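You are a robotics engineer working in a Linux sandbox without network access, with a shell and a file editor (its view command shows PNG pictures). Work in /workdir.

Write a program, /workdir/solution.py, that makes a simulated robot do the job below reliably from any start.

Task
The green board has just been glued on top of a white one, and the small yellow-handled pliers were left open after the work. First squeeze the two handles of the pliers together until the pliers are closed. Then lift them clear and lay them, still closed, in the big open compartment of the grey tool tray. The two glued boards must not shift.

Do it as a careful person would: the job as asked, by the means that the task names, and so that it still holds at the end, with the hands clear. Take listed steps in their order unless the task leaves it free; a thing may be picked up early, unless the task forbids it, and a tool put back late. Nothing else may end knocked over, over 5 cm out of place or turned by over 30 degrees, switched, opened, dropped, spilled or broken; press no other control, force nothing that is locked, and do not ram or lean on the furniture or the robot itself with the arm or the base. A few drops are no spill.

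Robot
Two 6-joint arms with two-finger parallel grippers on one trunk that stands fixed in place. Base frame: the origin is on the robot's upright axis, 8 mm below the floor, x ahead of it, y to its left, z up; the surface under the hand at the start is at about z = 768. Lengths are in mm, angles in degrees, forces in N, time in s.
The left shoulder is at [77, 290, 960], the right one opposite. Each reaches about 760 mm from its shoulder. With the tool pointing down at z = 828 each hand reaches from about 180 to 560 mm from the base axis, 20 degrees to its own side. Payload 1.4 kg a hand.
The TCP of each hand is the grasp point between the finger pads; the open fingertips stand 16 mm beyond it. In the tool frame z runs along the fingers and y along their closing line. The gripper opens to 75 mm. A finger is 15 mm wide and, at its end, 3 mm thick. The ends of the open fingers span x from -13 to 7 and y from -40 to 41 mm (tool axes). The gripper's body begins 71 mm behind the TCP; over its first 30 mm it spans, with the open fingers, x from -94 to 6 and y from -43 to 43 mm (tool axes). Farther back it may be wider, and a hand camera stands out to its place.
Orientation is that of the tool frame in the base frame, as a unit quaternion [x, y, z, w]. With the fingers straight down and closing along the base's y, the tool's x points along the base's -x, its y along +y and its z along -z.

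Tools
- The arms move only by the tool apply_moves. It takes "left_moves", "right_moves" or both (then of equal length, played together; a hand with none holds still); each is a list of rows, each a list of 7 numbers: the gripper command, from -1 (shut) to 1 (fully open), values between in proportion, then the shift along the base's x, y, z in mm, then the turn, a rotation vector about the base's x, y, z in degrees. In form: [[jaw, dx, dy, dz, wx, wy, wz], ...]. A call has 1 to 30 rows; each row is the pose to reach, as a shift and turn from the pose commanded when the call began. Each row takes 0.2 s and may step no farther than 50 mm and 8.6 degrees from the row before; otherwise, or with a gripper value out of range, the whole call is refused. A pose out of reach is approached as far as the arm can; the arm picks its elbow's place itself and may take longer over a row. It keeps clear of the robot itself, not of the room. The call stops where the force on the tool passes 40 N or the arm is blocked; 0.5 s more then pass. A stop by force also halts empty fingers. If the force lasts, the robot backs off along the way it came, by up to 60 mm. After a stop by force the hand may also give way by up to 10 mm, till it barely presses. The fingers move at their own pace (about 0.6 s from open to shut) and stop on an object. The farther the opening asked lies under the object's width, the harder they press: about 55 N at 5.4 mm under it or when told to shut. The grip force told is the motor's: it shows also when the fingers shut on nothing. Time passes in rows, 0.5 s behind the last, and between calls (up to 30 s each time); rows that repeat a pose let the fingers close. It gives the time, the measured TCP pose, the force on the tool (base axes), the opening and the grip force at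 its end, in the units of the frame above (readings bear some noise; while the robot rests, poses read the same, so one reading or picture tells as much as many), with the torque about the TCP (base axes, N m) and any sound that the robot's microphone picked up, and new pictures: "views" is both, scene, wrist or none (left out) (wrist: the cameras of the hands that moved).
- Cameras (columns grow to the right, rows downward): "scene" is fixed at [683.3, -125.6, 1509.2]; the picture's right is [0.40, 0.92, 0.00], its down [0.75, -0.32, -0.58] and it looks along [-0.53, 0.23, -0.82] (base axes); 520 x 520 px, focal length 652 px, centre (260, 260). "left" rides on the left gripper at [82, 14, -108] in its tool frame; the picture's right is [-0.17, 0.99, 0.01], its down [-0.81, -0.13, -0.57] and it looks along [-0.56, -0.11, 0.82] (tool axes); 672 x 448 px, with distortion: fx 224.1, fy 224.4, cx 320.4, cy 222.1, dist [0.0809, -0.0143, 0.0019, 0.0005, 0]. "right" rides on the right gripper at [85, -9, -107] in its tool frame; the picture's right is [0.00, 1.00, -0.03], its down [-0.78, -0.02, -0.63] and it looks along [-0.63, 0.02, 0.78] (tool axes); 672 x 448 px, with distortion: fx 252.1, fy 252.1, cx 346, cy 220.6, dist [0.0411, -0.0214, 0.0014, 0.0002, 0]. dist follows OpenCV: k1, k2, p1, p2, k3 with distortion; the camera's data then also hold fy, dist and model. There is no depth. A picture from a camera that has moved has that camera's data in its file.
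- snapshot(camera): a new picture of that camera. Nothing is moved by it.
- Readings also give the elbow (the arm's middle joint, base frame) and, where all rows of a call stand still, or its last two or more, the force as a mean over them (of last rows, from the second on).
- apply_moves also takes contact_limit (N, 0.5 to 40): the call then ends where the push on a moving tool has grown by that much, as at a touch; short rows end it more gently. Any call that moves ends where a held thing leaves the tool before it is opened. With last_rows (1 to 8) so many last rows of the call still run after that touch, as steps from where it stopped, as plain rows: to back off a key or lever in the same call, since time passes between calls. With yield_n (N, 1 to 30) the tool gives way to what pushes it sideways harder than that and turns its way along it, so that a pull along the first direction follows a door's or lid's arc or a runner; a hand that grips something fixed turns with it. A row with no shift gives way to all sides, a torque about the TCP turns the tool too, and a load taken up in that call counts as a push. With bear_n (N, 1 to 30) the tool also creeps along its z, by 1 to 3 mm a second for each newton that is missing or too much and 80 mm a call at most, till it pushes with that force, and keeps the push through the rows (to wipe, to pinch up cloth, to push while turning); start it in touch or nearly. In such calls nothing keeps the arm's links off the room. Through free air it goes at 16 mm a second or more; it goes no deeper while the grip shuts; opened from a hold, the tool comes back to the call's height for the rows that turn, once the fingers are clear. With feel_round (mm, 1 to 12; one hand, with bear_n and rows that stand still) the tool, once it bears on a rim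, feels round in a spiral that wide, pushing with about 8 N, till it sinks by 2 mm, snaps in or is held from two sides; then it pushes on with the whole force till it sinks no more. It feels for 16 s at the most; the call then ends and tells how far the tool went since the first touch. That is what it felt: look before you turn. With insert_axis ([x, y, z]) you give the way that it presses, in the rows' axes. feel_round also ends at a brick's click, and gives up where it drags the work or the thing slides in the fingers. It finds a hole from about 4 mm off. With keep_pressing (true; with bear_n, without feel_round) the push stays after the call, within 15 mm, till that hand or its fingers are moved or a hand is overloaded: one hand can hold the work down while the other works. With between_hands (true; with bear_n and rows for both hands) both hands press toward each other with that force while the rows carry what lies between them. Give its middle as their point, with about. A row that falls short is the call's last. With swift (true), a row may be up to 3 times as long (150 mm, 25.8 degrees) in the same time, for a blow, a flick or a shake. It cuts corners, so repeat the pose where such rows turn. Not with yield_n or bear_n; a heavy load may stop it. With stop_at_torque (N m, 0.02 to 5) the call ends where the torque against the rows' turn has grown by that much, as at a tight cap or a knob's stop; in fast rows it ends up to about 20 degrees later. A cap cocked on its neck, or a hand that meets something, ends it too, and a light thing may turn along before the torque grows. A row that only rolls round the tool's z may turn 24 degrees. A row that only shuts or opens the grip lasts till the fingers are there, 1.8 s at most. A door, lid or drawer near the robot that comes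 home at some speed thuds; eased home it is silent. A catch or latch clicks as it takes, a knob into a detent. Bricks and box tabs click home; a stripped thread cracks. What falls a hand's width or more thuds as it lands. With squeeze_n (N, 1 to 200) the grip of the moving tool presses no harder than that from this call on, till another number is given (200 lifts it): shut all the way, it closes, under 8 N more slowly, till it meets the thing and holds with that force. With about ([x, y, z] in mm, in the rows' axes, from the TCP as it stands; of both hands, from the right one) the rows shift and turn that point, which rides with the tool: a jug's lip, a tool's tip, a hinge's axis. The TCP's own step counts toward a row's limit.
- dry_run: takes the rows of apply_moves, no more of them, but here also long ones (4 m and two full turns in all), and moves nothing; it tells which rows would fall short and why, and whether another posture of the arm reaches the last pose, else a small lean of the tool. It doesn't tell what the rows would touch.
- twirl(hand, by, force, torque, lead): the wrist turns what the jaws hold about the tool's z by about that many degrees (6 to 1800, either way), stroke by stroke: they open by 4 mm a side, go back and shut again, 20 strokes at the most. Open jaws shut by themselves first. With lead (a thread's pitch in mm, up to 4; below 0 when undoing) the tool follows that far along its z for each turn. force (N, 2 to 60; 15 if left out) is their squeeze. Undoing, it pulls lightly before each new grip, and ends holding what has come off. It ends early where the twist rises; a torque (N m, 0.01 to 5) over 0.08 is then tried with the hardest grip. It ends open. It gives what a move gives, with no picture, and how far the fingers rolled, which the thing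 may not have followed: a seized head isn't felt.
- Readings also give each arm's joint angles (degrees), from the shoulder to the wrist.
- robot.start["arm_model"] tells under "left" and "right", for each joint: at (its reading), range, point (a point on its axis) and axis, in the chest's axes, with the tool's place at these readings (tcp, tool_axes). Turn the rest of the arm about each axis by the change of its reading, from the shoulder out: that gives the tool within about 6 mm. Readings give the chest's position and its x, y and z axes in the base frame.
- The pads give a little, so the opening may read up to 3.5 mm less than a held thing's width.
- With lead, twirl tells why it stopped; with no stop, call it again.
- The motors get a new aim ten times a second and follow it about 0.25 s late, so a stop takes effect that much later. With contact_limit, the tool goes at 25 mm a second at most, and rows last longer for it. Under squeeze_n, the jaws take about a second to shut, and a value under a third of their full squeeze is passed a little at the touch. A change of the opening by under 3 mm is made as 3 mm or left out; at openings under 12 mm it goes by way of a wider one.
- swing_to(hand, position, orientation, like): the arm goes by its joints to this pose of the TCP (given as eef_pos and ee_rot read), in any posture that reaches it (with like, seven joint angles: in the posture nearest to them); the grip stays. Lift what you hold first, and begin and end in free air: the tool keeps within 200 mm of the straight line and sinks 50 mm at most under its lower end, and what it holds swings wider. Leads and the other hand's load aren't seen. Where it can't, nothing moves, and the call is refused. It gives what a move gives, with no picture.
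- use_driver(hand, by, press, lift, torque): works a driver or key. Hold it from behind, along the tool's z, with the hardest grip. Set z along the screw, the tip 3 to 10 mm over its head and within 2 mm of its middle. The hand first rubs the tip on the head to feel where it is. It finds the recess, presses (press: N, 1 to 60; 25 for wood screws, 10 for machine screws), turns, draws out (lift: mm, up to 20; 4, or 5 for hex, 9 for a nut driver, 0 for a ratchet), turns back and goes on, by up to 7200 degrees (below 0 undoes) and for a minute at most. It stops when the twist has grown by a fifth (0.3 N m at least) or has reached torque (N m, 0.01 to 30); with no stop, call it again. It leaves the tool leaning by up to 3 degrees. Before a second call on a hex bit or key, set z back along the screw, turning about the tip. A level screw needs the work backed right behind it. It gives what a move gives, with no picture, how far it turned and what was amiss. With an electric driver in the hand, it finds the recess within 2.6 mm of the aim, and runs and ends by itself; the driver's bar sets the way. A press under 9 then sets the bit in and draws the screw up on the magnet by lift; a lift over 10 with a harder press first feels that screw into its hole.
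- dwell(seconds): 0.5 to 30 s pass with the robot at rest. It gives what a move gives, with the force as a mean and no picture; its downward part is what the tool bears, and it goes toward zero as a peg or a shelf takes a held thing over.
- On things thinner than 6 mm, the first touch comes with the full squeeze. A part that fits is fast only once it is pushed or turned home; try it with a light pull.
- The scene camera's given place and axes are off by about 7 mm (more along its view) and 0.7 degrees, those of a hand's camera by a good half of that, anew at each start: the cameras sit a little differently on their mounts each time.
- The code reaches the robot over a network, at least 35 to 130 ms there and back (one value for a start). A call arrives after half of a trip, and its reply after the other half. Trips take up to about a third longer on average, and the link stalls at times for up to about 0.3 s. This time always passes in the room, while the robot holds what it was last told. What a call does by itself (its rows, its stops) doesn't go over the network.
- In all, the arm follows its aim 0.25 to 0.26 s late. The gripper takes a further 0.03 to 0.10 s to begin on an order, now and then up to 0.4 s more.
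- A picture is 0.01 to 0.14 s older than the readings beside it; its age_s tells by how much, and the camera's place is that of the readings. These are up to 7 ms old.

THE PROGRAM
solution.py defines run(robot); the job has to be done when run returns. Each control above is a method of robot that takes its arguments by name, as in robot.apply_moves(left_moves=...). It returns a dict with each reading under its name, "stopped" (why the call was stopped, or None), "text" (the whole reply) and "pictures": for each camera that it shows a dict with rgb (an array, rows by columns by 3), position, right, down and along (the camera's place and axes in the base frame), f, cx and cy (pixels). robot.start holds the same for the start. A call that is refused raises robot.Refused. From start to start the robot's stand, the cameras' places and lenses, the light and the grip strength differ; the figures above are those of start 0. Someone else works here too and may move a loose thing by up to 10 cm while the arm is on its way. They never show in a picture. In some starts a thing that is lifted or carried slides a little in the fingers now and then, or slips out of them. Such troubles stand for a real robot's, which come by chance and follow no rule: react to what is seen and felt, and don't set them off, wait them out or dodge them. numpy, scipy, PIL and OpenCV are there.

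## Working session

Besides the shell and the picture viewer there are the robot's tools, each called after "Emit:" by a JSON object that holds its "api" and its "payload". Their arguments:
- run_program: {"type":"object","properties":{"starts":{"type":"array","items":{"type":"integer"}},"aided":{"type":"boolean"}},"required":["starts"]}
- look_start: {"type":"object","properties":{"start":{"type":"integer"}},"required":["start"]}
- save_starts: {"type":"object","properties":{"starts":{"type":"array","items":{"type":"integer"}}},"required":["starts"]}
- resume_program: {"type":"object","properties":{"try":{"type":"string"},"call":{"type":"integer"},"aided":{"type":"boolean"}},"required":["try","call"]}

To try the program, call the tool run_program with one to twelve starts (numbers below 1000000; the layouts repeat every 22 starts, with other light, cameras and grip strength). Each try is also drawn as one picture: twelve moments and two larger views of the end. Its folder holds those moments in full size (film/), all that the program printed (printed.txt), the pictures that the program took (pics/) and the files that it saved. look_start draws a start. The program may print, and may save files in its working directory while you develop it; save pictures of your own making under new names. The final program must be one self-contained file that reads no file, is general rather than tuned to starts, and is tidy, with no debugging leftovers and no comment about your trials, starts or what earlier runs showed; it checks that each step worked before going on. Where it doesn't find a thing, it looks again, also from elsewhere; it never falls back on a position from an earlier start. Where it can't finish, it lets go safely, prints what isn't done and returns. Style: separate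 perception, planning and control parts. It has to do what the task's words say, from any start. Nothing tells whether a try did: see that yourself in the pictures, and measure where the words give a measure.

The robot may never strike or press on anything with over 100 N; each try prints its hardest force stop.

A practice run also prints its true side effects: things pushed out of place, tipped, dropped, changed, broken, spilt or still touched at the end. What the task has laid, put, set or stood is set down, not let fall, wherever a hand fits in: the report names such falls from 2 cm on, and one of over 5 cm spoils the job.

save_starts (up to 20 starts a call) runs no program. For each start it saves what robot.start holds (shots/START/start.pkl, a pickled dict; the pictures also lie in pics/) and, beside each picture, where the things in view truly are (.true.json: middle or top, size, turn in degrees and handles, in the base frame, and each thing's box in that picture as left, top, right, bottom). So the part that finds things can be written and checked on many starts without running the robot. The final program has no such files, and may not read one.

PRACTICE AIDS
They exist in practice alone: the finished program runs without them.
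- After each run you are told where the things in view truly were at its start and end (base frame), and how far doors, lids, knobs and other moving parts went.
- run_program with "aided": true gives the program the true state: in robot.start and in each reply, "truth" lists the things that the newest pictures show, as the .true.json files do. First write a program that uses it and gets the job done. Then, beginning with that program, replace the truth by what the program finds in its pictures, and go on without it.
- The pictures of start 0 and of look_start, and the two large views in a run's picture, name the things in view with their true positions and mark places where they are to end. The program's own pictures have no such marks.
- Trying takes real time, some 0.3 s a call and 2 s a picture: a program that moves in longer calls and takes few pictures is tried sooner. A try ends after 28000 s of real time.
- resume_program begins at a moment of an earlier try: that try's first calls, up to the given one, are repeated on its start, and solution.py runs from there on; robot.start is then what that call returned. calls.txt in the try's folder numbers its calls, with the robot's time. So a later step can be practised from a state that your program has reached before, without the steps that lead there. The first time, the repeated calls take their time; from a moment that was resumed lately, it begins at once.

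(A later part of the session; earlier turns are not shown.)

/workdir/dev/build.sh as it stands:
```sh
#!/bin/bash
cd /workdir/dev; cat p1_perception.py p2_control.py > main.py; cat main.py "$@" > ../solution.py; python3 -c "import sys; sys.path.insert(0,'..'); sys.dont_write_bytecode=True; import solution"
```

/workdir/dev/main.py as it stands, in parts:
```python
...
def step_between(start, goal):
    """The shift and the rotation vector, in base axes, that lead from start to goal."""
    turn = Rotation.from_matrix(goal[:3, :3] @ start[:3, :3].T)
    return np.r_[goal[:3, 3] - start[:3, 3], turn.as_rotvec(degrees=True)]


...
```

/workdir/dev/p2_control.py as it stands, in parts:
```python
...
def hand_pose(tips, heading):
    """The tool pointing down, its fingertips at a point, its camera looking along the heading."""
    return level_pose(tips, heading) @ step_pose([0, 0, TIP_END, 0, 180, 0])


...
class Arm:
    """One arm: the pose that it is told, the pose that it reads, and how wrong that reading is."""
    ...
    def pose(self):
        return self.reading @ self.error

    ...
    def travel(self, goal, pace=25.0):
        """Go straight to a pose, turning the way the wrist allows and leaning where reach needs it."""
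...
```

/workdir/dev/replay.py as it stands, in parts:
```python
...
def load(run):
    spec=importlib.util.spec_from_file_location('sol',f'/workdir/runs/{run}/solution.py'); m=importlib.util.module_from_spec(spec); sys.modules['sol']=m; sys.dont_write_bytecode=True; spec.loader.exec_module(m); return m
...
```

```bash
cd /workdir/dev && cat p1_perception.py
```

```text
"""Squeeze the small pliers shut and lay them in the big compartment of the tool tray.

The arm's readings are too rough for handles that are 7 mm thick, so the right hand
finds its own place with its camera: the fingertips tell how the camera is mounted,
the board's outline or the tray's bit holes tell where the camera is.

Lengths are in mm and angles in degrees. A pose is a 4 x 4 matrix.
"""
from contextlib import suppress
from dataclasses import dataclass, replace
from itertools import chain, product

import cv2
import numpy as np
from scipy.ndimage import map_coordinates
from scipy.optimize import least_squares
from scipy.spatial import KDTree
from scipy.spatial.transform import Rotation

# ======================================================================= shapes

ROUGH_TABLE_Z = 765.0           # only seeds the search; the cameras measure the height
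SCENE_TILT_DOUBT, HAND_TILT_DOUBT = 0.7, 6.0        # how far the cameras' given axes are off

# A finger, in the tool frame.
TIP_Z = 16.0                    # where it is seen to end
TIP_END = 16.85                 # where it touches
TIP_FRONT, TIP_BACK = 5.0, -6.7
TIP_THICKNESS = 2.7
PAD_REACH = 9.0                 # of the pad's back edge behind the TCP, at the handles' height
TIP_INSET = 0.25                # of the visible inner face behind the pad
FINGER_FLARE = 0.18             # growth of the thickness per mm of height
FINGER_RAKE = 0.8               # retreat of the back edge per mm of height

# The glued boards. Frame: middle of the green top face.
BOARD_HALF = np.array([60.0, 50.0])
BOARD_THICKNESS = 12.0
BOARD_BEVEL = 1.5
STACK_HEIGHT = 2 * BOARD_THICKNESS

# The pliers at size 1. Frame: the pivot, x toward the handles.
HANDLE_FROM, HANDLE_TO = 16.0, 61.0
HANDLE_MIDDLE = (HANDLE_FROM + HANDLE_TO) / 2
HANDLE_RADIUS = 4.0
NOSE_LENGTH, NOSE_RADIUS = 35.5, 2.0
PIVOT_HEIGHT, PIVOT_RADIUS = 5.0, 5.5
OPEN_SPREAD, SHUT_SPREAD = 12.5, 4.5        # angle of each handle to the middle line

# The tray at size 1. Frame: its middle, at the height of the plate with the bit holes.
PLATE_HEIGHT = 19.2
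RIM_Z, FLOOR_Z = 5.8, -16.4
RIM_HALF = np.array([87.5, 98.2])
RIM_WIDTH = 5.0
HOLE_PITCH = np.array([7.83, 6.13])
HOLES = np.array([[-71.2 + (i - j % 2 / 2) * HOLE_PITCH[0], -76.9 + j * HOLE_PITCH[1], 0.0]
                  for j in range(7) for i in range(15)])
PLATE_MIDDLE = np.array([-21.0, -64.0])
PLATE_HALF = np.array([64.0, 31.0])
BAY_MIDDLE = np.array([-20.5, 31.0])        # the big compartment
BAY_HALF = np.array([63.5, 63.5])
SCREWDRIVER_RADIUS = 7.0

UP = np.array([0.0, 0.0, 1.0])


# ===================================================================== geometry

def make_pose(position, rotation=Rotation.identity()):
    pose = np.eye(4)
    pose[:3, :3], pose[:3, 3] = rotation.as_matrix(), position
    return pose


def level_pose(position, yaw):
    return make_pose(position, Rotation.from_euler("z", yaw, degrees=True))


def levelled(pose, z):
    return level_pose([*pose[:2, 3], z], yaw_of(pose))


def step_pose(step):
    """The pose for a shift and a rotation vector."""
    return make_pose(step[:3], Rotation.from_rotvec(step[3:6], degrees=True))


def step_between(start, goal):
    """The shift and the rotation vector, in base axes, that lead from start to goal."""
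    turn = Rotation.from_matrix(goal[:3, :3] @ start[:3, :3].T)
    return np.r_[goal[:3, 3] - start[:3, 3], turn.as_rotvec(degrees=True)]


def stepped(pose, step):
    """The pose shifted and turned about its own origin, in base axes."""
    turn = Rotation.from_rotvec(step[3:6], degrees=True)
    return make_pose(pose[:3, 3] + step[:3], turn * Rotation.from_matrix(pose[:3, :3]))


def raised(pose, height):
    return make_pose(UP * height) @ pose


def inverse(pose):
    return np.linalg.inv(pose)


def transform(pose, points):
    return np.asarray(points, float) @ pose[:3, :3].T + pose[:3, 3]


def yaw_of(pose):
    return np.degrees(np.arctan2(pose[1, 0], pose[0, 0]))


def tilt_of(pose):
    return np.degrees(np.arccos(min(1.0, abs(pose[2, 2]))))


def unit(vectors):
    return vectors / np.linalg.norm(vectors, axis=-1, keepdims=True)


def box_distance(points, middle, half):
    """Distance in x and y of points from a rectangle, below 0 inside it."""
    over = np.abs(np.asarray(points)[..., :2] - middle) - half
    return np.linalg.norm(np.maximum(over, 0), axis=-1) + np.minimum(over.max(axis=-1), 0)


def softened(residuals, width):
    """Residuals whose squares grow only logarithmically beyond the width."""
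    return np.sign(residuals) * width * np.sqrt(np.log1p((residuals / width) ** 2))


# =================================================================== perception

@dataclass
class Tray:
    pose: np.ndarray
    size: float

    def to_base(self, points):
        return transform(self.pose, np.asarray(points) * self.size)

    def from_base(self, points):
        return transform(inverse(self.pose), points) / self.size

    def scaled(self, eye, ratio):
        """The tray that is so many times as big and looks the same from the eye."""
        return Tray(make_pose((self.pose[:3, 3] - eye) * (ratio - 1)) @ self.pose, self.size * ratio)

    def stood_on(self, table_z, eye):
        """The tray that stands level on the table and looks the same from the eye."""
        foot = self.to_base(HOLES.mean(axis=0) - UP * PLATE_HEIGHT)
        tray = self.scaled(eye, (table_z - eye[2]) / (foot[2] - eye[2]))
        return replace(tray, pose=levelled(tray.pose, table_z + PLATE_HEIGHT * tray.size))


@dataclass
class Pliers:
    pose: np.ndarray
    size: float
    spread: float

    @property
    def slope(self):
        """How steeply the middle line rises toward the handles."""
        return np.degrees(np.arcsin(self.pose[2, 0]))

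    @property
    def shut(self):
        return self.spread < SHUT_SPREAD + 1.5

    def width_at(self, distance):
        """The width over all, by the distance from the pivot at size 1."""
        if distance < -PIVOT_RADIUS:
            return 2 * self.size * NOSE_RADIUS
        handles = distance * np.tan(np.radians(self.spread)) + HANDLE_RADIUS
        return 2 * self.size * max(handles, PIVOT_RADIUS)

    def along(self, distances):
        """Points on the middle line, by their distances from the pivot at size 1."""
        return transform(self.pose, np.multiply.outer(distances, [self.size, 0, 0]))


class View:
    """A picture, balanced so that the table is white, with its camera's lens and pose."""

    def __init__(self, picture, tilt_doubt):
        self.tilt_doubt = tilt_doubt
        rgb = np.asarray(picture["rgb"], np.float32)
        brightness = rgb.mean(axis=2)
        self.rgb = rgb / np.median(rgb[brightness >= np.percentile(brightness, 70)], axis=0)
        self.grey = self.rgb.mean(axis=2)
        axes = np.column_stack([picture["right"], picture["down"], picture["along"]])
        self.pose = make_pose(picture["position"], Rotation.from_matrix(axes))
        self.focal = np.array([picture["f"], picture.get("fy", picture["f"])])
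        self.centre = np.array([picture["cx"], picture["cy"]]) - 0.5
        self.dist = np.asarray(picture.get("dist", np.zeros(5)), float)

    @property
    def eye(self):
        return self.pose[:3, 3]

    def _distorted(self, flat):
        k1, k2, p1, p2, k3 = self.dist
        x, y = flat[..., 0], flat[..., 1]
        r2 = np.minimum(x * x + y * y, 3.0)         # the polynomial folds back farther out
        gain = 1 + r2 * (k1 + r2 * (k2 + r2 * k3))
        return np.stack([x * gain + 2 * p1 * x * y + p2 * (r2 + 2 * x * x),
                         y * gain + 2 * p2 * x * y + p1 * (r2 + 2 * y * y)], axis=-1)

    def pixels(self, points):
        seen = transform(inverse(self.pose), points)
        flat = seen[..., :2] / np.maximum(seen[..., 2:], 1.0)
        return self._distorted(flat) * self.focal + self.centre

    def rays(self, pixels):
        flat = wanted = (np.asarray(pixels, float) - self.centre) / self.focal
        for _ in range(10):
            flat = flat + wanted - self._distorted(flat)
        return unit(np.insert(flat, 2, 1.0, axis=-1)) @ self.pose[:3, :3].T

    def on_level(self, pixels, z):
        """Where the pixels' rays meet the height z."""
        rays = self.rays(pixels)
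        return self.eye + rays * (z - self.eye[2]) / np.minimum(rays[..., 2:], -0.02)

    def holds(self, pixels, margin=2):
        limit = np.array(self.grey.shape[::-1]) - 1 - margin
        return np.all((pixels >= margin) & (pixels <= limit), axis=-1)

    def yellow(self, dimness=0.08):
        """How yellow each pixel is, whatever its shade, down to about this brightness."""
        red, green, blue = cv2.split(self.rgb)
        return ((np.minimum(red, green) - blue - 2 * np.maximum(green - red, 0))
                / (np.maximum(red, green) + dimness))

    def green(self):
        red, green, blue = cv2.split(cv2.GaussianBlur(self.rgb, (0, 0), 1.0))
        return (green - blue - 2 * np.maximum(red - green, 0)) / (green + 0.1)

    def blue(self):
        red, _, blue = cv2.split(cv2.GaussianBlur(self.rgb, (0, 0), 1.0))
        return (blue - red) / (blue + 0.1)


def sample(image, pixels, order=1):
    return map_coordinates(image, [pixels[..., 1], pixels[..., 0]], order=order, mode="nearest")


def blobs(mask, least):
    """The pixels of each connected patch of the mask, the biggest first."""
    _, labels, stats, _ = cv2.connectedComponentsWithStats(mask.astype(np.uint8))
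    areas = stats[1:, cv2.CC_STAT_AREA]
    return [np.argwhere(labels == k + 1)[:, ::-1] for k in np.argsort(-areas) if areas[k] >= least]


def in_work_area(points):
    return box_distance(points, [400, -50], [280, 450]) < 0


def fit_outline(view, image, guess, outline, doubt, reaches, colour=None):
    """Fit a dark thing's outline to the picture; give its pose and the edge points that agree.

    outline(pose) gives points of the outline with the directions along it and outward.
    doubt is how far each of the pose's six numbers may be off, reaches are the search
    widths in pixels, and colour is a map that has to be higher inside than outside.
    """
    image = cv2.GaussianBlur(image, (0, 0), 0.6)
    step = np.zeros(6)
    for reach in reaches:
        pose = guess @ step_pose(step)
        points, along, outward = outline(pose)
        at, ahead, beyond = (view.pixels(transform(pose, points + shift))
                             for shift in (0, along, outward))
        normals = unit((ahead - at)[:, ::-1] * [1, -1])
        normals *= np.sign(np.sum((beyond - at) * normals, axis=1))[:, None]
        offsets = np.linspace(-reach, reach, 81)
        lines = at[:, None] + offsets[:, None] * normals[:, None]
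        rise = np.gradient(sample(image, lines, order=3), offsets, axis=1) * view.holds(lines)
        if colour is not None:
            aside = 3 * normals[:, None]
            rise *= sample(colour, lines - aside) - sample(colour, lines + aside) > 0.08
        edges = at + offsets[rise.argmax(axis=1), None] * normals
        found = rise.max(axis=1) > 0.04

        def misses(trial):
            where = view.pixels(transform(guess @ step_pose(trial), points))
            return np.sum((where - edges) * normals, axis=1) * found

        width = reach / 4
        step = least_squares(lambda trial: np.r_[softened(misses(trial), width) / width,
                                                 trial / doubt], step).x
    return guess @ step_pose(step), found & (np.abs(misses(step)) < 0.6)


def finger_outline(opening):
    """The outline of both fingers' ends as the hand's camera sees it, in the tool frame."""
    inner = opening / 2 + TIP_INSET
    outer = inner + TIP_THICKNESS
    finger = (
        [([TIP_FRONT, outer + FINGER_FLARE * h, TIP_Z - h], [0, FINGER_FLARE, -1], [0, 1, 0])
         for h in np.linspace(4, 24, 14)]
        + [([TIP_FRONT, inner + TIP_THICKNESS * part, TIP_Z], [0, 1, 0], [1, 0, 0])
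           for part in np.linspace(0.4, 0.65, 4)]
        + [([x, inner, TIP_Z], [1, 0, 0], [0, -1, 0])
           for x in np.linspace(TIP_FRONT - 3, TIP_BACK + 3, 6)]
        + [([TIP_BACK - FINGER_RAKE * h, inner, TIP_Z - h], [FINGER_RAKE, 0, 1], [0, -1, 0])
           for h in np.linspace(4, 20, 14)])
    both = np.concatenate([np.array(finger), np.array(finger) * [1, -1, 1]])
    return both[:, 0], both[:, 1], both[:, 2]


def find_fingers(view, tool, opening):
    """The tool's pose by the fingers in the picture, and the share of their outline that agrees."""
    points, along, outward = finger_outline(opening)
    shade = cv2.GaussianBlur(np.log(view.grey + 0.05), (0, 0), 1.0)
    shifts = np.array(list(product(np.arange(-10, 10.1), np.arange(-10, 10.1, 2),
                                   np.arange(-15, 15.1, 3)))) @ view.pose[:3, :3].T
    outside, inside = (sample(shade, view.pixels(transform(tool, points + side * outward)
                                                 + shifts[:, None])) for side in (1.3, -1.3))
    guess = make_pose(shifts[np.minimum(outside - inside, 0.7).mean(axis=1).argmax()]) @ tool
    pose, agree = fit_outline(view, view.grey, guess, lambda _: (points, along, outward),
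                              np.array([10, 10, 10, 0.4, 0.4, 0.4]), (3, 2, 1.5, 1.5))
    return pose, agree.mean()


def fit_board(view, guess):
    """The green board's pose near a guess, and how much of its worst side agrees."""
    def outline(pose):
        eye = transform(inverse(pose), view.eye)
        rows = []
        for axis, side in product((0, 1), (-1, 1)):
            outward, along = side * np.eye(3)[axis], np.eye(3)[1 - axis]
            flank_shows = side * eye[axis] > BOARD_HALF[axis]
            depth = BOARD_THICKNESS - BOARD_BEVEL if flank_shows else BOARD_BEVEL
            core = outward * (BOARD_HALF[axis] - BOARD_BEVEL) - UP * depth
            grazed = unit(np.cross(core - eye, along))
            middle = core + grazed * np.sign(grazed @ outward) * BOARD_BEVEL
            rows += [(middle + along * part * (BOARD_HALF[1 - axis] - 5), along, outward)
                     for part in np.linspace(-1, 1, 40)]
        return np.array(rows).transpose(1, 0, 2)

    doubt = np.array([30, 30, 30, view.tilt_doubt, view.tilt_doubt, 15])
    pose, agree = fit_outline(view, view.rgb[..., 2], guess, outline, doubt,
                              (16, 8, 4, 2, 1.5), view.green())
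    return pose, agree.reshape(4, -1).mean(axis=1).min() * (tilt_of(pose) < 12)


def find_board(view, table_z, known):
    """The green board's pose, where it is known to be or anywhere else in the picture, or None."""
    top = table_z + STACK_HEIGHT
    guesses = [] if known is None else [known]
    for patch in blobs((view.green() > 0.15) | (view.yellow() > 0.3), 800):
        spots = view.on_level(patch, top - 3)
        middle, sides, yaw = cv2.minAreaRect(spots[:, :2].astype(np.float32))
        misfit = np.sort(sides)[::-1] / (2 * BOARD_HALF) - 1
        if in_work_area(middle) and np.abs(misfit).max() < 0.3:
            guesses += [level_pose([*middle, top], yaw + turn) for turn in (0, 90)]
    pose, agreement = max((fit_board(view, guess) for guess in guesses),
                          key=lambda fit: fit[1], default=(None, 0))
    if agreement < 0.25:
        return None
    reversed_ = known is not None and pose[:3, 0] @ known[:3, 0] < 0
    return pose @ level_pose([0, 0, 0], 180 * reversed_)


def hole_map(view, pose, half, cell):
    """A map of a plane, round the pose's origin, that is high at small dark spots."""
    x, y = np.meshgrid(*(np.arange(-h, h + cell / 2, cell) for h in half))
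    points = transform(pose, np.stack([x, y, np.zeros_like(x)], axis=-1))
    pixels = view.pixels(points)
    plane = sample(view.grey, pixels)
    around = cv2.morphologyEx(plane, cv2.MORPH_CLOSE, np.ones((int(7 / cell) | 1,) * 2))
    dark = (around - plane) / (around + 0.15) * view.holds(pixels)
    return cv2.GaussianBlur(dark.astype(np.float32), (0, 0), 0.9 / cell), points


def match_holes(view, middle):
    """The level pose and the size with which the bit holes fit best near a point."""
    cell, half = 1.25, 55
    dark, points = hole_map(view, make_pose(middle), (100, 100), cell)
    dark -= cv2.GaussianBlur(dark, (0, 0), 3 / cell)
    pattern = HOLES - HOLES.mean(axis=0)
    best = (-np.inf,)
    for yaw, size in product(np.arange(0, 180, 2.0), np.arange(0.88, 1.13, 0.03)):
        spots = transform(level_pose([0, 0, 0], yaw), pattern * size)[:, :2] / cell
        stencil = np.zeros((2 * half + 1,) * 2, np.float32)
        stencil[tuple(np.rint(spots + half).astype(int).T[::-1])] = 1
        _, score, _, (column, row) = cv2.minMaxLoc(cv2.matchTemplate(dark, stencil, cv2.TM_CCORR))
        if score > best[0]:
            best = (score, level_pose(points[row + half, column + half], yaw), size)
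    _, pose, size = best
    return Tray(pose @ make_pose(-HOLES.mean(axis=0) * size), size)


def spot_holes(view, tray):
    """The dark spots next to where the holes should be, which are real, and which are in view."""
    offsets = np.array(list(product(np.arange(-3, 3.1, 0.5), repeat=2)))
    border = np.abs(offsets).max(axis=1) > 2.7
    pixels = view.pixels(tray.to_base(HOLES[:, None] + np.insert(offsets, 2, 0, axis=1)))
    shade = sample(view.grey, pixels)
    around, deepest = np.median(shade[:, border], axis=1), shade.min(axis=1)
    weights = np.maximum((0.6 * around + 0.4 * deepest)[:, None] - shade, 1e-9)
    weights /= weights.sum(axis=1, keepdims=True)
    real = (around - deepest > 0.15 * (around + 0.15)) & (weights[:, border].sum(axis=1) < 0.12)
    in_view = view.holds(pixels).all(axis=1)
    return np.einsum("ij,ijk->ik", weights, pixels), real & in_view, in_view


def fit_holes(view, tray):
    """Refine a tray's pose by its bit holes; give the tray and the number of holes that agree."""
    def varied(step):
        return replace(tray, pose=tray.pose @ step_pose(step))

    step, doubt = np.zeros(6), np.array([20, 20, 20, 5, 5, 10])
    for width in (2.0, 1.0, 0.5):
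        spots, real, _ = spot_holes(view, varied(step))

        def misses(trial):
            return (view.pixels(varied(trial).to_base(HOLES)) - spots)[real]

        step = least_squares(lambda trial: np.r_[softened(misses(trial).ravel(), width) / width,
                                                 trial / doubt], step).x
    return varied(step), np.sum(np.linalg.norm(misses(step), axis=1) < 0.7)


def rim_contrast(view, tray):
    """How much darker than their surroundings the places are where the rim should be."""
    contrasts = []
    for axis, side in product((0, 1), (-1, 1)):
        outward, along = side * np.eye(3)[axis], np.eye(3)[1 - axis]
        rim = (outward * RIM_HALF[axis] + UP * RIM_Z
               + np.outer(np.linspace(-0.85, 0.85, 30) * RIM_HALF[1 - axis], along))
        pixels = view.pixels(tray.to_base(rim[:, None] + np.outer([-6, -1, 0, 1, 6], outward)))
        shade = np.log(sample(view.grey, pixels) + 0.1)
        contrast = np.minimum(shade[:, 0] + 0.15, shade[:, -1]) - shade[:, 1:-1].mean(axis=1)
        contrasts.append(np.clip(contrast, -0.05, 0.2) * view.holds(pixels).all(axis=1))
    return np.mean(contrasts) / 0.2


def tray_likeness(view, tray):
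    """How well the holes and the rim of a tray match the picture, as a number of holes."""
    _, real, in_view = spot_holes(view, tray)
    return real.sum() - 0.3 * np.sum(in_view & ~real) + 25 * rim_contrast(view, tray)


def find_tray(view, table_z, size):
    """The tray of this size, by its bit holes and its rim, or None."""
    dark, points = hole_map(view, make_pose([380, 0, table_z + PLATE_HEIGHT]), (240, 330), 1.5)
    for window in ((1, 9), (9, 1)):                 # lines are no holes
        dark = dark - cv2.morphologyEx(dark, cv2.MORPH_OPEN, np.ones(window))
    density = cv2.GaussianBlur(dark, (0, 0), 9)
    for _ in range(3):
        row, column = np.unravel_index(density.argmax(), density.shape)
        cv2.circle(density, (int(column), int(row)), 40, 0, -1)
        tray, agreeing = fit_holes(view, match_holes(view, points[row, column]))
        if agreeing < 15:
            continue

        # The holes repeat, so the pattern's ends and the rim have to tell which is which.
        middle = HOLES.mean(axis=0) + [HOLE_PITCH[0] * 3 / 14, 0, 0]
        shifts = [np.r_[HOLE_PITCH * [i + j % 2 / 2, j], 0]
                  for i, j in product(range(-9, 10), range(-3, 4))]
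        choices = [replace(tray, pose=tray.pose @ level_pose((middle + shift) * tray.size, turn)
                           @ make_pose(-middle * tray.size))
                   for shift, turn in product(shifts, (0, 180))]
        tray = max(choices, key=lambda choice: tray_likeness(view, choice))

        tray, agreeing = fit_holes(view, tray.scaled(view.eye, size / tray.size))
        enough = np.clip(0.7 * spot_holes(view, tray)[2].sum(), 18, 35)
        if agreeing >= enough and rim_contrast(view, tray) > 0.1 and tilt_of(tray.pose) < 12:
            return tray
    return None


def share_table(board, tray):
    """Whether the boards and the tray, as they were seen, stand on the same plane."""
    seen = inverse(tray.pose) @ board
    return tilt_of(seen) < 1.5 and abs(seen[2, 3] + PLATE_HEIGHT * tray.size - STACK_HEIGHT) < 6


def find_screwdriver(view, tray):
    """Points, in the tray's frame, along the line of a blue tool in the big compartment."""
    height = tray.to_base([0, 0, FLOOR_Z + SCREWDRIVER_RADIUS])[2]
    for patch in blobs(view.blue() > 0.35, 60):
        spots = tray.from_base(view.on_level(patch, height))[:, :2]
        middle = spots.mean(axis=0)
        if box_distance(middle, BAY_MIDDLE, BAY_HALF) < 0:
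            direction = np.linalg.svd(spots - middle, full_matrices=False)[2][0]
            return middle + np.outer(np.arange(-90, 91, 3), direction)
    return None


def handle_cover(pliers, sight, radius):
    """How far each ray of a sight is covered by a handle, from 0 to 1."""
    cover = 0
    start = transform(inverse(pliers.pose), sight.eye) / pliers.size
    rays = sight.rays @ pliers.pose[:3, :3]
    for angle in np.radians([-pliers.spread, pliers.spread]):
        axis = np.array([np.cos(angle), np.sin(angle), 0])
        slant = rays @ axis
        square = np.maximum(1 - slant ** 2, 1e-3)
        aside = np.abs(np.cross(rays, axis) @ start) / np.sqrt(square)
        along = (start @ axis - slant * (rays @ start)) / square
        bulge = slant * np.sqrt(np.maximum(radius ** 2 - aside ** 2, 0) / square)
        depth = np.min([radius - aside, along - bulge - HANDLE_FROM,
                        HANDLE_TO - along + np.abs(bulge)], axis=0)
        cover = cover + 0.5 + 0.5 * np.tanh(depth / sight.blur)
    return np.minimum(cover, 1)


@dataclass
class HandleSight:
    """What one picture shows of the handles: how yellow each ray round them is."""
    eye: np.ndarray
    rays: np.ndarray
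    cover: np.ndarray
    blur: float

    def middle_at(self, z):
        ray = self.cover @ self.rays
        return self.eye + ray * (z - self.eye[2]) / ray[2]


def sight_handles(view, z):
    """The yellow handles, lying at about the height z, or None."""
    vivid = cv2.blur(view.yellow(dimness=0.6), (5, 5))
    pixels = np.argwhere(vivid > 0.08)[:, ::-1]
    spots = view.on_level(pixels, z)
    strengths = vivid[pixels[:, 1], pixels[:, 0]] * in_work_area(spots)
    if not strengths.any():
        return None
    eye, best = view.eye, strengths.argmax()
    pixel_size = np.linalg.norm(spots[best] - eye) / view.focal[0]

    yellow = view.yellow()
    smooth = cv2.blur(yellow, (3, 3))
    ring = [transform(level_pose(spots[best], yaw), [60, 0, 0]) for yaw in range(0, 360, 20)]
    region = np.zeros(yellow.shape, np.uint8)
    region = cv2.fillPoly(region, [np.rint(view.pixels(ring)).astype(np.int32)], 1) > 0
    full, ground = smooth[pixels[best, 1], pixels[best, 0]], np.percentile(smooth[region], 75)
    patches = blobs(region & (smooth > 0.45 * full + 0.55 * ground), 20)
    if full - ground < 0.12 or not patches:
        return None
    core = np.zeros(yellow.shape, np.uint8)
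    for patch in patches:
        if vivid[patch[:, 1], patch[:, 0]].max() > 0.6 * strengths[best]:
            core[patch[:, 1], patch[:, 0]] = 1
    near, wide = (cv2.dilate(core, np.ones((k, k))) > 0 for k in (7, 15))
    peak = np.maximum(cv2.dilate(smooth, np.ones((7, 7))) - ground, 0.6 * (full - ground))
    cover = np.clip(((yellow - ground) / peak - 0.3) / 0.5, 0, 1)
    return HandleSight(eye, view.rays(np.argwhere(wide)[:, ::-1]), (cover * near)[wide], pixel_size)


def between_fingers(sight, tool, opening):
    """The sight without the rays that the fingers block."""
    eye, rays = transform(inverse(tool), sight.eye), sight.rays @ tool[:3, :3]
    at_front = eye + rays * (TIP_FRONT + 1 - eye[0]) / np.minimum(rays[:, :1], -1e-3)
    at_tips = eye + rays * (TIP_Z - eye[2]) / rays[:, 2:]
    aside = np.maximum(np.abs(at_front[:, 1]), np.abs(at_tips[:, 1]))
    clear = (at_front[:, 2] > TIP_Z) | (aside < opening / 2 - 0.5)
    return replace(sight, rays=sight.rays[clear], cover=sight.cover[clear])


def fit_pliers(sights, like, free=()):
    """The pliers that fit the sights best, or None if nothing fits.

    Place and heading are always measured. Of "spread", "size", "height" and "slope", those
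    named in free are measured too, and the others are taken over from the pliers like.
    """
    kept = np.array([like.spread, 100 * like.size, like.along(HANDLE_MIDDLE)[2], like.slope])
    loose = np.isin(["spread", "size", "height", "slope"], free)

    def varied(values):
        x, y, yaw = values[:3]
        spread, percent, z, slope = np.where(loose, values[4:], kept)
        turn = Rotation.from_euler("ZY", [yaw, -slope], degrees=True)
        pose = make_pose([x, y, z], turn) @ make_pose([-HANDLE_MIDDLE * percent / 100, 0, 0])
        return Pliers(pose, percent / 100, abs(spread))

    def misses(values):
        pliers, radius = varied(values), values[3]          # blur makes handles look thicker
        return np.concatenate([handle_cover(pliers, s, radius) - s.cover for s in sights]
                              + [(values[4:] - kept) / 50, [2 * (radius - HANDLE_RADIUS)]])

    if min(np.sum(s.cover) for s in sights) < 30:
        return None
    x, y, _ = sights[0].middle_at(kept[2])
    starts = sorted((np.r_[x, y, yaw, HANDLE_RADIUS, spread, kept[1:]] for yaw in range(0, 360, 15)
                     for spread in ((SHUT_SPREAD, OPEN_SPREAD) if loose[0] else kept[:1])),
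                    key=lambda values: np.sum(misses(values) ** 2))
    starts = [start + turn * np.eye(8)[2] for start in starts[:2] for turn in (0, 180)]
    best = min((least_squares(misses, start, ftol=1e-4, max_nfev=30) for start in starts),
               key=lambda fit: fit.cost)
    pliers = varied(best.x)
    pliers.dbg = best.x[3], 2 * best.cost / sum(np.sum(s.cover ** 2) for s in sights)
    fits = 2 * best.cost < 0.2 * sum(np.sum(s.cover ** 2) for s in sights)
    return pliers if fits and 0.75 < pliers.size < 1.3 else None


def crossing_height(first, second):
    """The height at which two sights of the handles come closest to each other."""
    gap = first.middle_at(0) - second.middle_at(0)
    change = first.middle_at(1) - second.middle_at(1) - gap
    return -(gap @ change) / (change @ change)
```

```bash
cd /workdir/dev && sed -n 325,425p p2_control.py; cat p3_debug.py p4_resume.py drop.py x.py slip.py; cat o.sh tr.py /tmp/ed.py
```

```text
    def lag(self):
        """How far the hand stays above the height that it is told."""
        return self.reading[2, 3] - self.aim[2, 3]

    @property
    def pull(self):
        """How far the place that it is told lies beside the hand."""
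        return self.aim[:2, 3] - self.reading[:2, 3]

    def turn_to(self, pose):
        """The turn about the upright that leads to a pose the way the wrist allows."""
        return self.reach.heading(pose) - self.reach.heading(self.pose)

    def _play(self, aims, **options):
        jaw = 2 * self.asked_opening / FULL_OPENING - 1
        for first in range(0, len(aims), 20):
            batch = aims[first:first + 20]
            rows = [[float(jaw), *step_between(self.aim, aim).tolist()] for aim in batch]
            self.reply = self.robot.apply_moves(**{f"{self.side}_moves": rows}, **options)
            if self.reply["stopped"]:
                self.aim = self.reading
                raise Setback(f"the {self.side} arm stopped: {self.reply['stopped']}")
            self.aim = batch[-1]

    def _glide(self, aims, pace):
        """Lead the aim through poses, by at most pace mm and 7 degrees a row."""
        rows = [self.aim]
        for aim in aims:
            start = rows[-1]
            step = step_between(start, aim)
            count = int(max(np.linalg.norm(step[:3]) / pace, np.linalg.norm(step[3:]) / 7)) + 1
            rows += [stepped(start, step * k / count) for k in range(1, count + 1)]
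        self._play(rows[1:])

    def travel(self, goal, pace=25.0):
        """Go straight to a pose, turning the way the wrist allows and leaning where reach needs it."""
        start = self.pose
        swing = self.turn_to(goal)
        rest = step_between(start, stepped(goal, [0, 0, 0, 0, 0, -swing]))
        count = int(max(np.linalg.norm(rest[:3]) / 60, abs(swing) / 27)) + 1
        aims = []
        for part in np.arange(1, count + 1) / count:
            pose = stepped(stepped(start, rest * part), [0, 0, 0, 0, 0, swing * part])
            pose = self.reach.leaned(pose, self.error, 45)
            if pose is None:
                raise Setback("a place is out of the arm's reach")
            aims.append(pose @ inverse(self.error))
        self._glide(aims, pace)

    def shift(self, step, pace=8.0):
        """Add a shift and a turn to the aim, so that the arm's present lag is allowed for."""
        self._glide([stepped(self.aim, step)], pace)

    def lower(self, depth, least_step, aside=(0, 0)):
        """Sink in ever smaller steps, steering by the readings; tell whether a touch ended it."""
        goal = self.reading[:3, 3] + [*aside, -depth]
        touch_lag = max(self.lag + 4, self.free_lag + 3, TOUCH_LAG)
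        while (rest := self.reading[2, 3] - goal[2]) > least_step:
            if self.lag > touch_lag:
                return True
            miss = goal[:2] - self.reading[:2, 3]
            astray = np.linalg.norm(miss) if rest > 3 and np.linalg.norm(self.pull) < TOUCH_LAG else 0
            steer = unit(miss) * min(0.7 * astray, 2) if astray > 0.7 else (0, 0)
            sink = np.clip((rest - 1) / 2, least_step, 1 if astray > 2 else 3)
            self.shift([*steer, -sink, 0, 0, 0], pace=2)
        self.free_lag = self.lag
        return False

    def drag(self, shift):
        """Shift sideways against light friction, and leave no sideways pull on the joints."""
        goal = self.reading[:2, 3] + shift[:2]
        for _ in range(20):
            rest = goal - self.reading[:2, 3]
            if rest @ shift[:2] < 0 or np.linalg.norm(self.pull) > DRAG_LAG:
                break
            self.shift([*3 * unit(rest + 4 * unit(shift[:2])), 0, 0, 0, 0], pace=2)
        self.shift([*-self.pull, 0, 0, 0, 0])

    def ease(self):
        """Take the downward pull off the joints, so that they don't slip while the jaws move."""
        self.shift([0, 0, max(self.lag - 1.5, 2.5), 0, 0, 0])

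    def take_picture(self):
        """A picture from this hand, with fresh readings."""
        self._play([self.aim], views="wrist")
        return self.reply["pictures"][self.side]

    def set_opening(self, opening):
        self.asked_opening = min(opening, FULL_OPENING)
        self._play([self.aim] * 3, squeeze_n=SQUEEZE_FORCE)


class Job:
    def __init__(self, robot):
        self.robot = robot
        self.arm = Arm(robot, "right")
        self.bench = Bench()
        self.mount = None           # the hand camera's pose in the tool frame
        self.mount_agreement = 0.7  # what a picture of the fingers has to beat to tell the mount
        self.held = None            # the pliers in the tool frame, while they are held
        self.held_width = None


# ---- development wrapper (not part of the final file)
import pickle as _pk, traceback as _tb
np.set_printoptions(precision=1, suppress=True, linewidth=200)
_SEEN={}; _OUT=[]; _LOG=[]; _T=[0.0]
ATTEMPTS=6
def _p(*a): _OUT.append(f'[{len(_LOG)-1} {_T[0]:.0f}s] '+' '.join(str(x) for x in a))
def _fp(p): return None if p is None else f'{p.pose[:3,3]} yaw {yaw_of(p.pose):.1f} slope {p.slope:.1f} size {p.size:.3f} spread {p.spread:.1f} '+('r%.1f c%.2f'%p.dbg if hasattr(p,'dbg') else '')
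class _Rec:
    def __init__(s,r): s._r=r; s.start=r.start; s.Refused=r.Refused; _LOG.append(('start',{},r.start))
    def __getattr__(s,n):
        def f(**k):
            r=getattr(s._r,n)(**k); _LOG.append((n,k,r)); _T[0]=r.get('time_s',_T[0])
            extra=[l for l in r['text'].split('\n') if not l.startswith(('left_','right_','chest','time_s','taken')) and 'joints allow' not in l]
            if extra or r['stopped']: _p('REPLY',r['stopped'],extra)
            return r
        return f
def _wrap(o,n,after):
    f=o[n] if isinstance(o,dict) else getattr(o,n)
    def g(*a,**k):
        try: r=f(*a,**k)
        except (Setback,Failure) as e:
            _p(n,'RAISED',e); raise
        m=after(r,*a)
        if m is not None: _p(n,m)
        return r
    if isinstance(o,dict): o[n]=g
    else: setattr(o,n,g)
_G=globals(); _I=np.eye(4)
_wrap(_G,'fit_pliers',lambda r,s,*a:f'{len(s)} {_fp(r)}')
_wrap(_G,'find_fingers',lambda r,v,t,o:f'{step_between(_I,inverse(t)@r[0])} {r[1]:.2f}')
_wrap(_G,'plan_grip',lambda r,*a:str(r and (int(r.distance),round(float(r.opening),1),transform(r.tool,[0,0,TIP_END]),round(yaw_of(r.tool)),round(tilt_of(r.tool)))))
_wrap(_G,'plan_pull',lambda r,*a:str(r and (r[0].distance,r[1])))
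_wrap(_G,'plan_laying',lambda r,*a:'none' if r is None else f'{r[:3,3]} heading {(yaw_of(r))%360-180:.0f} tilt {tilt_of(r):.1f}')
_wrap(Job,'look',lambda r,j,*a:f'{r[1]} err {step_between(j.arm.reading,j.arm.pose)} tips above table {transform(j.arm.pose,finger_hull(j.arm.opening))[:,2].min()-j.bench.table_z:.1f} tilt {tilt_of(j.arm.pose):.1f} lag {j.arm.lag:.1f} tcp {j.arm.pose[:3,3]}')
_wrap(Job,'survey',lambda r,j:f'{j.bench.board[:3,3]} tray {j.bench.tray.pose[:3,3]} {yaw_of(j.bench.tray.pose):.1f} {j.bench.tray.size:.3f}')
_wrap(Job,'check_held',lambda r,j,*a:f'opening {j.arm.opening} force {j.arm.reply["right_grasp_force"]} held {_fp(j.held)}')
_wrap(Arm,'lower',lambda r,a,d:f'{d:.1f} {r} lag {a.lag:.1f} f {a.reply["right_wrist_force"]}')
_wrap(Arm,'drag',lambda r,a,d:f'{d}')
for _n in ('approach','squeeze','lift','carry','lay','pull_free','find_pliers'): _wrap(Job,_n,lambda *a:'ok')
_run=run
def run(robot):
    try: _run(_Rec(robot))
    except Exception: _p(_tb.format_exc()); print(_tb.format_exc())
    open('out.txt','w').write('\n'.join(_OUT)+'\n'); _pk.dump(_LOG,open('log.pkl','wb'))

# ---- resume support
_rn,_rc=open('/workdir/dev/resume.txt').read().split()
_OL=_pk.load(open('/workdir/runs/'+_rn+'/log.pkl','rb')); _ORIG=_OL[0][2]
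_init=Job.__init__
def _init2(j,robot):
    robot.start={**_ORIG,**{k:v for k,v in robot.start.items() if k!='pictures'}}; _init(j,robot); a=j.arm
    now=a.reply; a.reply=_ORIG; j.note_mount(View(_ORIG['pictures']['right'],HAND_TILT_DOUBT)); j.mount_agreement=1; aim=a.reading
    for n,k,r in _OL[1:int(_rc)+1]:
        if 'right_moves' in k:
            a.reply=r; aim=a.reading if r['stopped'] else stepped(aim,np.array(k['right_moves'][-1][1:]))
    a.reply=now; a.aim=aim
Job.__init__=_init2

# ---- induced drop
_carry=Job.carry; _play=Arm._play; _D={}
def _c(j):
    if 'd' not in _D:
        _D['d']=np.random.default_rng(int(abs(sum(j.robot.start['right_eef_pos']))*10)).uniform(*_RANGE); _D['on']=True
    return _carry(j)
def _pl(a,aims,**k):
    if _D.pop('on',None):
        n=sum(np.linalg.norm((x-a.aim)[:3,3])<_D['d'] for x in aims); aims=aims[:n+3]
        a.reply=a.robot.apply_moves(right_moves=[[-1.0 if i<n else -0.4,*step_between(a.aim,x).tolist()] for i,x in enumerate(aims)])
        a.aim=a.reading if a.reply['stopped'] else aims[-1]; a.set_opening(0); _p('DROP',round(_D['d'])); raise Setback('induced drop')
    return _play(a,aims,**k)
Job.carry=_c; Arm._play=_pl
_RANGE=(15,95)
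import pickle,numpy as np
def run(robot):
    rn,rc,mode=open('/workdir/dev/resume.txt').read().split(); rc=int(rc)
    L=pickle.load(open('/workdir/runs/'+rn+'/log.pkl','rb'))
    def show(r):
        t=[t for t in r.get('truth') or [] if t['name']=='small pliers']
        print(r['right_opening'],r['right_grasp_force'],t and [*t[0]['centre'],t[0]['yaw'],t[0].get('tilt',0)],(r['stopped'] or '')[:20])
    show(robot.apply_moves(right_moves=[[-1,0,0,0,0,0,0]]*3,squeeze_n=float(mode)))
    for n,k,r0 in L[rc+1:rc+6]:
        r=getattr(robot,n)(**k)
        if r['stopped'] or r0['stopped']: break
    show(r); show(robot.dwell(seconds=1))
#!/bin/bash
# short log of a run
grep -v -e 'fit_pliers 1' -e ' look ' -e 'find_pliers ok' -e find_fingers -e REPLY /workdir/runs/$1/out.txt | sed 's/ f \[.*//; s/ r[0-9.]* c[0-9.]*$//; s/array//' | cut -c1-130 | head -${2:-40}
import sys,pickle,glob,numpy as np
np.set_printoptions(precision=1,suppress=True,linewidth=200)
run=glob.glob(f'/workdir/runs/{sys.argv[1]}')[0]; a,b=int(sys.argv[2]),int(sys.argv[3])
L=pickle.load(open(run+'/log.pkl','rb')); seen={}; aim=np.array(L[0][2]['right_eef_pos'],float)
for i,(n,k,r) in enumerate(L):
    if 'right_moves' in k: aim=aim+k['right_moves'][-1][1:4]
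    ch=[]
    for t in r.get('truth') or []:
        if 'centre' in t and 'yaw' in t:
            m=np.r_[t['centre'],t['yaw'],t.get('tilt',0)]; o=seen.setdefault(t['name'],m)
            if np.abs((m-o+180)%360-180).max()>.1: ch.append(f"{t['name'].split()[0]} {m.astype(int)}"); seen[t['name']]=m
    if a<=i<=b and 'right_eef_pos' in r: print(i,np.array(r['right_eef_pos']),'lag',np.array(r['right_eef_pos'])-aim,'F',np.array(r['right_wrist_force']),r['right_opening'],*ch)
import re
def sub(s,a,b):
    assert s.count(a)==1,(s.count(a),a); return s.replace(a,b)
def between(s,a,b,new):
    i=s.index(a); j=s.index(b,i); return s[:i]+new+s[j:]
```

```bash
cd /workdir/dev && ./o.sh 021_start27; python3 tr.py 021_start27 58 74
```

```text
[2 4s] survey [ 350.3 -158.7  782.2] tray [288.8  39.  777.8] 3.7 1.024
[8 16s] fit_pliers 2 [ 346.7 -154.4  786.3] yaw 66.6 slope 0.4 size 0.950 spread 12.2
[8 16s] plan_grip (36, 48.1, ([34.2, -0. , -2.7]), -180, 0)
[22 38s] lower 10.3 False lag 4.7
[24 39s] approach ok
[25 44s] squeeze ok
[27 47s] check_held opening 12.8 force 50.5 held [33.4 -0.1 14.6] yaw 179.9 slope -0.5 size 0.958 spread 4.5 
[27 47s] lift ok
[27 47s] plan_laying [268.8  87.5 780.1] heading 53 tilt 0.5
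[29 56s] DROP 49
[29 56s] carry RAISED induced drop
[36 65s] fit_pliers 2 [ 325.6 -116.8  787.9] yaw 62.4 slope -5.5 size 0.961 spread 4.7
[36 65s] plan_grip (52, 29.4, ([50.7,  0. , -8. ]), -180, 0)
[55 92s] lower 21.6 False lag 4.9
[57 94s] approach ok
[58 97s] squeeze ok
[60 101s] check_held opening 15.6 force 45.5 held [50.3  1.2  9. ] yaw -179.6 slope -0.4 size 0.973 spread 4.5 
[60 101s] lift ok
[60 101s] plan_laying [255.1  93.4 778.9] heading 134 tilt 0.4
[62 110s] check_held opening 15.6 force 45.6 held [50.3  1.2  9. ] yaw -179.6 slope -0.4 size 0.973 spread 4.5 
[62 110s] plan_laying [245.1 106.4 778.9] heading 134 tilt 0.4
[63 115s] carry ok
[66 119s] check_held opening 15.6 force 45.2 held [50.3  1.2  9. ] yaw -179.6 slope -0.4 size 0.973 spread 4.5 
[68 121s] lower 31.4 True lag 23.5
[70 124s] lay ok
[77 133s] fit_pliers 2 [276.5  66.9 766.5] yaw 134.5 slope 1.3 size 0.893 spread 4.7
[77 133s] plan_grip (36, 35.7, ([32.1,  0. , -4.5]), -180, 0)
58 [344.3 -72.8 796.2] lag [1.2 1.9 2. ] F [1.1 1.5 0.5] 15.6 small [ 333 -113  790 -174    1]
59 [344.6 -73.  841. ] lag [ 0.3 -0.2 -5.2] F [ 2.6  3.4 -1.9] 15.6 small [ 333 -113  835 -174    1]
60 [344.7 -73.2 840.8] lag [ 0.4 -0.4 -5.4] F [ 2.6  2.6 -0.9] 15.6
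61 [256.2  87.5 825.7] lag [ 1.3 -0.7  1.1] F [-3.4 -8.3 -1. ] 15.6 small [ 289   51  811 -103    6]
62 [255.9  87.9 825.9] lag [ 1.  -0.3  1.3] F [-2.3 -5.1  0.3] 15.6
63 [242.5 100.  828.5] lag [-0.9 -0.6 -0.8] F [-0.7 -4.5  0.4] 15.6 small [ 276   63  813 -103    6]
64 [243.9 103.4 817.8] lag [-0.5  2.1  3.9] F [0.8 0.7 1.4] 15.6 small [ 278   67  802 -102    5]
65 [243.5 102.4 813.6] lag [-0.4  4.  17.4] F [-2.2 -7.2  0.3] 15.6 small [ 278   65  798 -103    5]
66 [243.7 102.5 813.7] lag [-0.2  4.1 17.5] F [-0.1 -3.7  1.4] 15.6
67 [243.7 102.5 813.7] lag [-0.2  4.1 20.5] F [-0.9 -2.5  0.1] 15.6
68 [243.7 102.5 813.7] lag [-0.2  4.1 23.5] F [-0.9 -2.7  0.4] 15.6
69 [242.5  97.5 821.7] lag [-1.4 -0.9  9.5] F [-0.5 -0.3 -2.8] 15.6 small [ 276   61  806 -103    5]
70 [243.2  98.7 823.7] lag [-0.7  0.3 11.5] F [ 0.8  1.1 -1.3] 29.8 small [ 275   61  770 -101    0]
71 [243.5  99.7 889.8] lag [ 0.3  1.  10.5] F [ 0.5  0.2 -1.2] 29.8
72 [243.7  99.6 890.3] lag [ 0.5  0.9 11. ] F [-0.5 -0.3 -1.9] 75.0
73 [243.7  99.6 890.3] lag [ 0.5  0.9 11. ] F [ 0.8 -0.3 -1.3] 75.0
74 [283.4  87.7 892.5] lag [-0.3  0.4 13.3] F [ 1.4  4.6 -0.4] 75.0
```

```bash
cd /workdir/dev && python3 -c "
import pickle,numpy as np
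L=pickle.load(open('/workdir/runs/021_start27/log.pkl','rb'))
for i in range(61,72):
    n,k,r=L[i]; print(i,len(k.get('right_moves',[])),np.round(k['right_moves'][-1],1),r['right_joint angles'],r['right_elbow'],r['stopped'])
    print('   ',[l for l in r['text'].split('\n') if not l.startswith(('left_','right_','chest','time_s','taken'))])
print(L[65][2].keys())
print(L[0][2]['arm_model']['right']['range'])
"; grep REPLY /workdir/runs/021_start27/out.txt | cut -c1-250
```

```text
61 16 [ -1.  -89.4 161.  -21.6   5.8   0.7  71.5] [67.8, 44.4, 0.0, 78.0, 55.7, 88.4, -65.2] [137.1, -109.9, 1149.0] None
    ["right joints allow a turn about the tool's z of: [190.0, -50.0]"]
62 1 [-1.  0.  0.  0.  0.  0.  0.] [67.9, 44.4, 0.0, 78.1, 55.6, 88.5, -65.2] [137.1, -109.9, 1149.0] None
    ["right joints allow a turn about the tool's z of: [190.0, -50.0]"]
63 2 [ -1.  -11.5  12.5   4.7   0.6  -1.9   0.2] [70.3, 44.6, 0.0, 77.1, 55.3, 89.3, -63.5] [128.9, -106.9, 1148.2] None
    ["right joints allow a turn about the tool's z of: [190.0, -50.0]"]
64 4 [ -1.    1.    0.6 -15.4  -0.1  -0.6  -0.1] [70.6, 45.7, 0.0, 77.9, 52.8, 89.9, -63.5] [129.0, -103.1, 1143.9] None
    ["right joints allow a turn about the tool's z of: [190.0, 0.0]"]
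65 4 [ -1.   -0.5  -2.9 -17.7  -0.7   0.1  -0.3] [70.6, 46.0, 0.0, 78.3, 52.3, 90.1, -63.1] [130.0, -102.2, 1142.8] None
    ["right hand out of reach, approached as far as the arm can: row 2 (row 2: the arm would meet the robot's body; short by 5.0 mm and 0.0 degrees)", "right joints allow a turn about the tool's z of: [190.0, 0.0]"]
66 1 [-1.  0.  0.  0.  0.  0.  0.] [70.6, 46.0, 0.0, 78.3, 52.2, 90.1, -63.1] [130.0, -102.2, 1142.8] None
    ["right joints allow a turn about the tool's z of: [190.0, 0.0]"]
67 2 [-1.  0.  0. -3.  0.  0.  0.] [70.6, 46.0, 0.0, 78.3, 52.2, 90.1, -63.1] [130.0, -102.2, 1142.8] None
    ["right hand out of reach, approached as far as the arm can: row 2 (row 2: the arm would meet the robot's body; short by 3.0 mm and 0.0 degrees)", "right joints allow a turn about the tool's z of: [190.0, 0.0]"]
68 2 [-1.  0.  0. -3.  0.  0.  0.] [70.6, 46.0, 0.0, 78.3, 52.2, 90.1, -63.1] [130.0, -102.2, 1142.8] None
    ["right joints allow a turn about the tool's z of: [190.0, 0.0]"]
69 3 [-1.  0.  0. 22.  0.  0.  0.] [70.5, 45.9, 0.0, 76.6, 55.8, 90.1, -63.2] [129.8, -101.8, 1144.1] None
    ["right joints allow a turn about the tool's z of: [190.0, -50.0]"]
70 3 [-0.2  0.   0.   0.   0.   0.   0. ] [70.6, 45.7, 0.0, 76.6, 55.7, 90.2, -63.2] [130.1, -103.1, 1144.0] None
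    ["right joints allow a turn about the tool's z of: [190.0, -50.0]"]
71 6 [-0.2 -0.7  0.3 67.1 -0.3  0.6  0.4] [70.5, 42.9, 0.0, 66.1, 69.3, 90.1, -63.4] [127.1, -111.9, 1153.0] None
    ["right joints allow a turn about the tool's z of: [190.0, -50.0]"]
dict_keys(['stopped', 'text', 'time_s', 'left_eef_pos', 'left_ee_rot', 'left_wrist_force', 'left_torque', 'left_opening', 'left_grasp_force', 'left_joint angles', 'left_elbow', 'right_eef_pos', 'right_ee_rot', 'right_wrist_force', 'right_torque', 'right_opening', 'right_grasp_force', 'right_joint angles', 'right_elbow', 'right hand out of reach, approached as far as the arm can', "right joints allow a turn about the tool's z of", 'chest position', 'chest axes', 'truth', 'pictures'])
[[-148.0, 173.0], [-88.0, 118.0], [0.0, 0.0], [2.0, 175.0], [-88.0, 88.0], [2.0, 178.0], [-118.0, 118.0]]
[65 118s] REPLY None ["right hand out of reach, approached as far as the arm can: row 2 (row 2: the arm would meet the robot's body; short by 5.0 mm and 0.0 degrees)"]
[67 120s] REPLY None ["right hand out of reach, approached as far as the arm can: row 2 (row 2: the arm would meet the robot's body; short by 3.0 mm and 0.0 degrees)"]
```

```bash
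cd /workdir/dev && cat > dry.py <<'EOF'

def run(robot):
    import pickle
    left = Arm(robot, "left")
    left.travel(hand_pose([270, 370, left.pose[2, 3]], 0), pace=35)
    a=Arm(robot,'right'); out=[]
    for z in (765,860):
      for y in (-150,-50,30,100,160):
        for h in (-60,0,60,90,120,150,180):
            rows=[]
            for x in range(330,130,-8):
                p=hand_pose([x,y,z],h); s=step_between(a.aim,p); s[3:]=[0,0,h]
                rows.append([1.0,*s.tolist()])
            try: r=robot.dry_run(right_moves=rows)
            except robot.Refused as e: r={'text':str(e)}
            out.append((z,y,h,r))
    pickle.dump(out,open('dry.pkl','wb'))
    print(out[25][3].keys()); print(out[25][3]['text'][:900])
EOF
./build.sh dry.py
```

```text
(no output)
```

Emit:
{"api": "run_program", "payload": {"starts": [27], "aided": true}}

```text
start 27: the program ran to its end; ended at 12 s after 71 calls; force stops 0; side effects: none; picture: runs/023_start27/film.png
truly, at the start (base frame, mm): small pliers middle [355.0, -150.0, 790.0], turned -176.0 degrees; pliers handle middle [349.0, -141.0, 790.0], turned to -0.0 degrees (shut -16.0, open 3.0); grey tool tray top [270.0, 75.0, 764.0], turned -176.0 degrees; green printed cover middle [355.0, -150.0, 780.0], turned -176.0 degrees; white printed plaque middle [355.0, -150.0, 768.0], turned -176.0 degrees; grey tool tray middle [294.0, 45.0, 775.0], turned -176.0 degrees; blue screwdriver middle [326.0, 76.0, 773.0], turned -176.0 degrees; white yarn skein middle [477.0, 24.0, 801.0], turned -7.0 degrees; crochet hook middle [396.0, 168.0, 765.0], turned -176.0 degrees; yarn end middle [522.0, -32.0, 768.0]; white yarn length middle [480.0, 188.0, 769.0]; tweezer leg middle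 [541.0, 90.0, 766.0], turned to -0.0 degrees (shut 0.0, open 6.0); white printed bracket middle [625.0, -294.0, 783.0], turned -176.0 degrees; hex driver middle [557.0, 175.0, 768.0], turned -176.0 degrees
truly, at the end (base frame, mm): small pliers middle [355.0, -150.0, 790.0], turned -176.0 degrees; pliers handle middle [349.0, -141.0, 790.0], turned to -0.0 degrees (shut -16.0, open 3.0); grey tool tray top [270.0, 75.0, 764.0], turned -176.0 degrees; green printed cover middle [355.0, -150.0, 780.0], turned -176.0 degrees; white printed plaque middle [355.0, -150.0, 768.0], turned -176.0 degrees; crochet hook middle [396.0, 168.0, 765.0], turned -176.0 degrees; grey tool tray middle [294.0, 45.0, 775.0], turned -176.0 degrees; white yarn length middle [480.0, 188.0, 769.0]; blue screwdriver middle [326.0, 76.0, 773.0], turned -176.0 degrees; white yarn skein middle [477.0, 24.0, 801.0], turned -7.0 degrees; yarn end middle [522.0, -32.0, 768.0]; white printed bracket middle [625.0, -294.0, 783.0], turned -176.0 degrees; hex driver middle [557.0, 175.0, 768.0], turned -176.0 degrees; tweezer leg middle [541.0, 90.0, 766.0], turned to -0.0 degrees (shut 0.0, open 6.0)
truly, parts that move: pliers handle turns from -16 (shut) to 3 (open) degrees: -0 at the start, -0 to -0 on the way, -0 at the end; tweezer leg turns from 0 (shut) to 6 (open) degrees: -0 at the start, -0 to -0 on the way, -0 at the end
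dict_keys(['stopped', 'text', 'right hand would fall short', 'truth', 'pictures'])
right hand would fall short: row 10, 11, 12, 13, 14, 15, 16, 17, 18, 19, 20, 21, 22, 23, 24, 25 (row 10: the arm would meet the robot's body; short by 6.0 mm and 0.0 degrees; no clear posture reaches the last pose from here)
```

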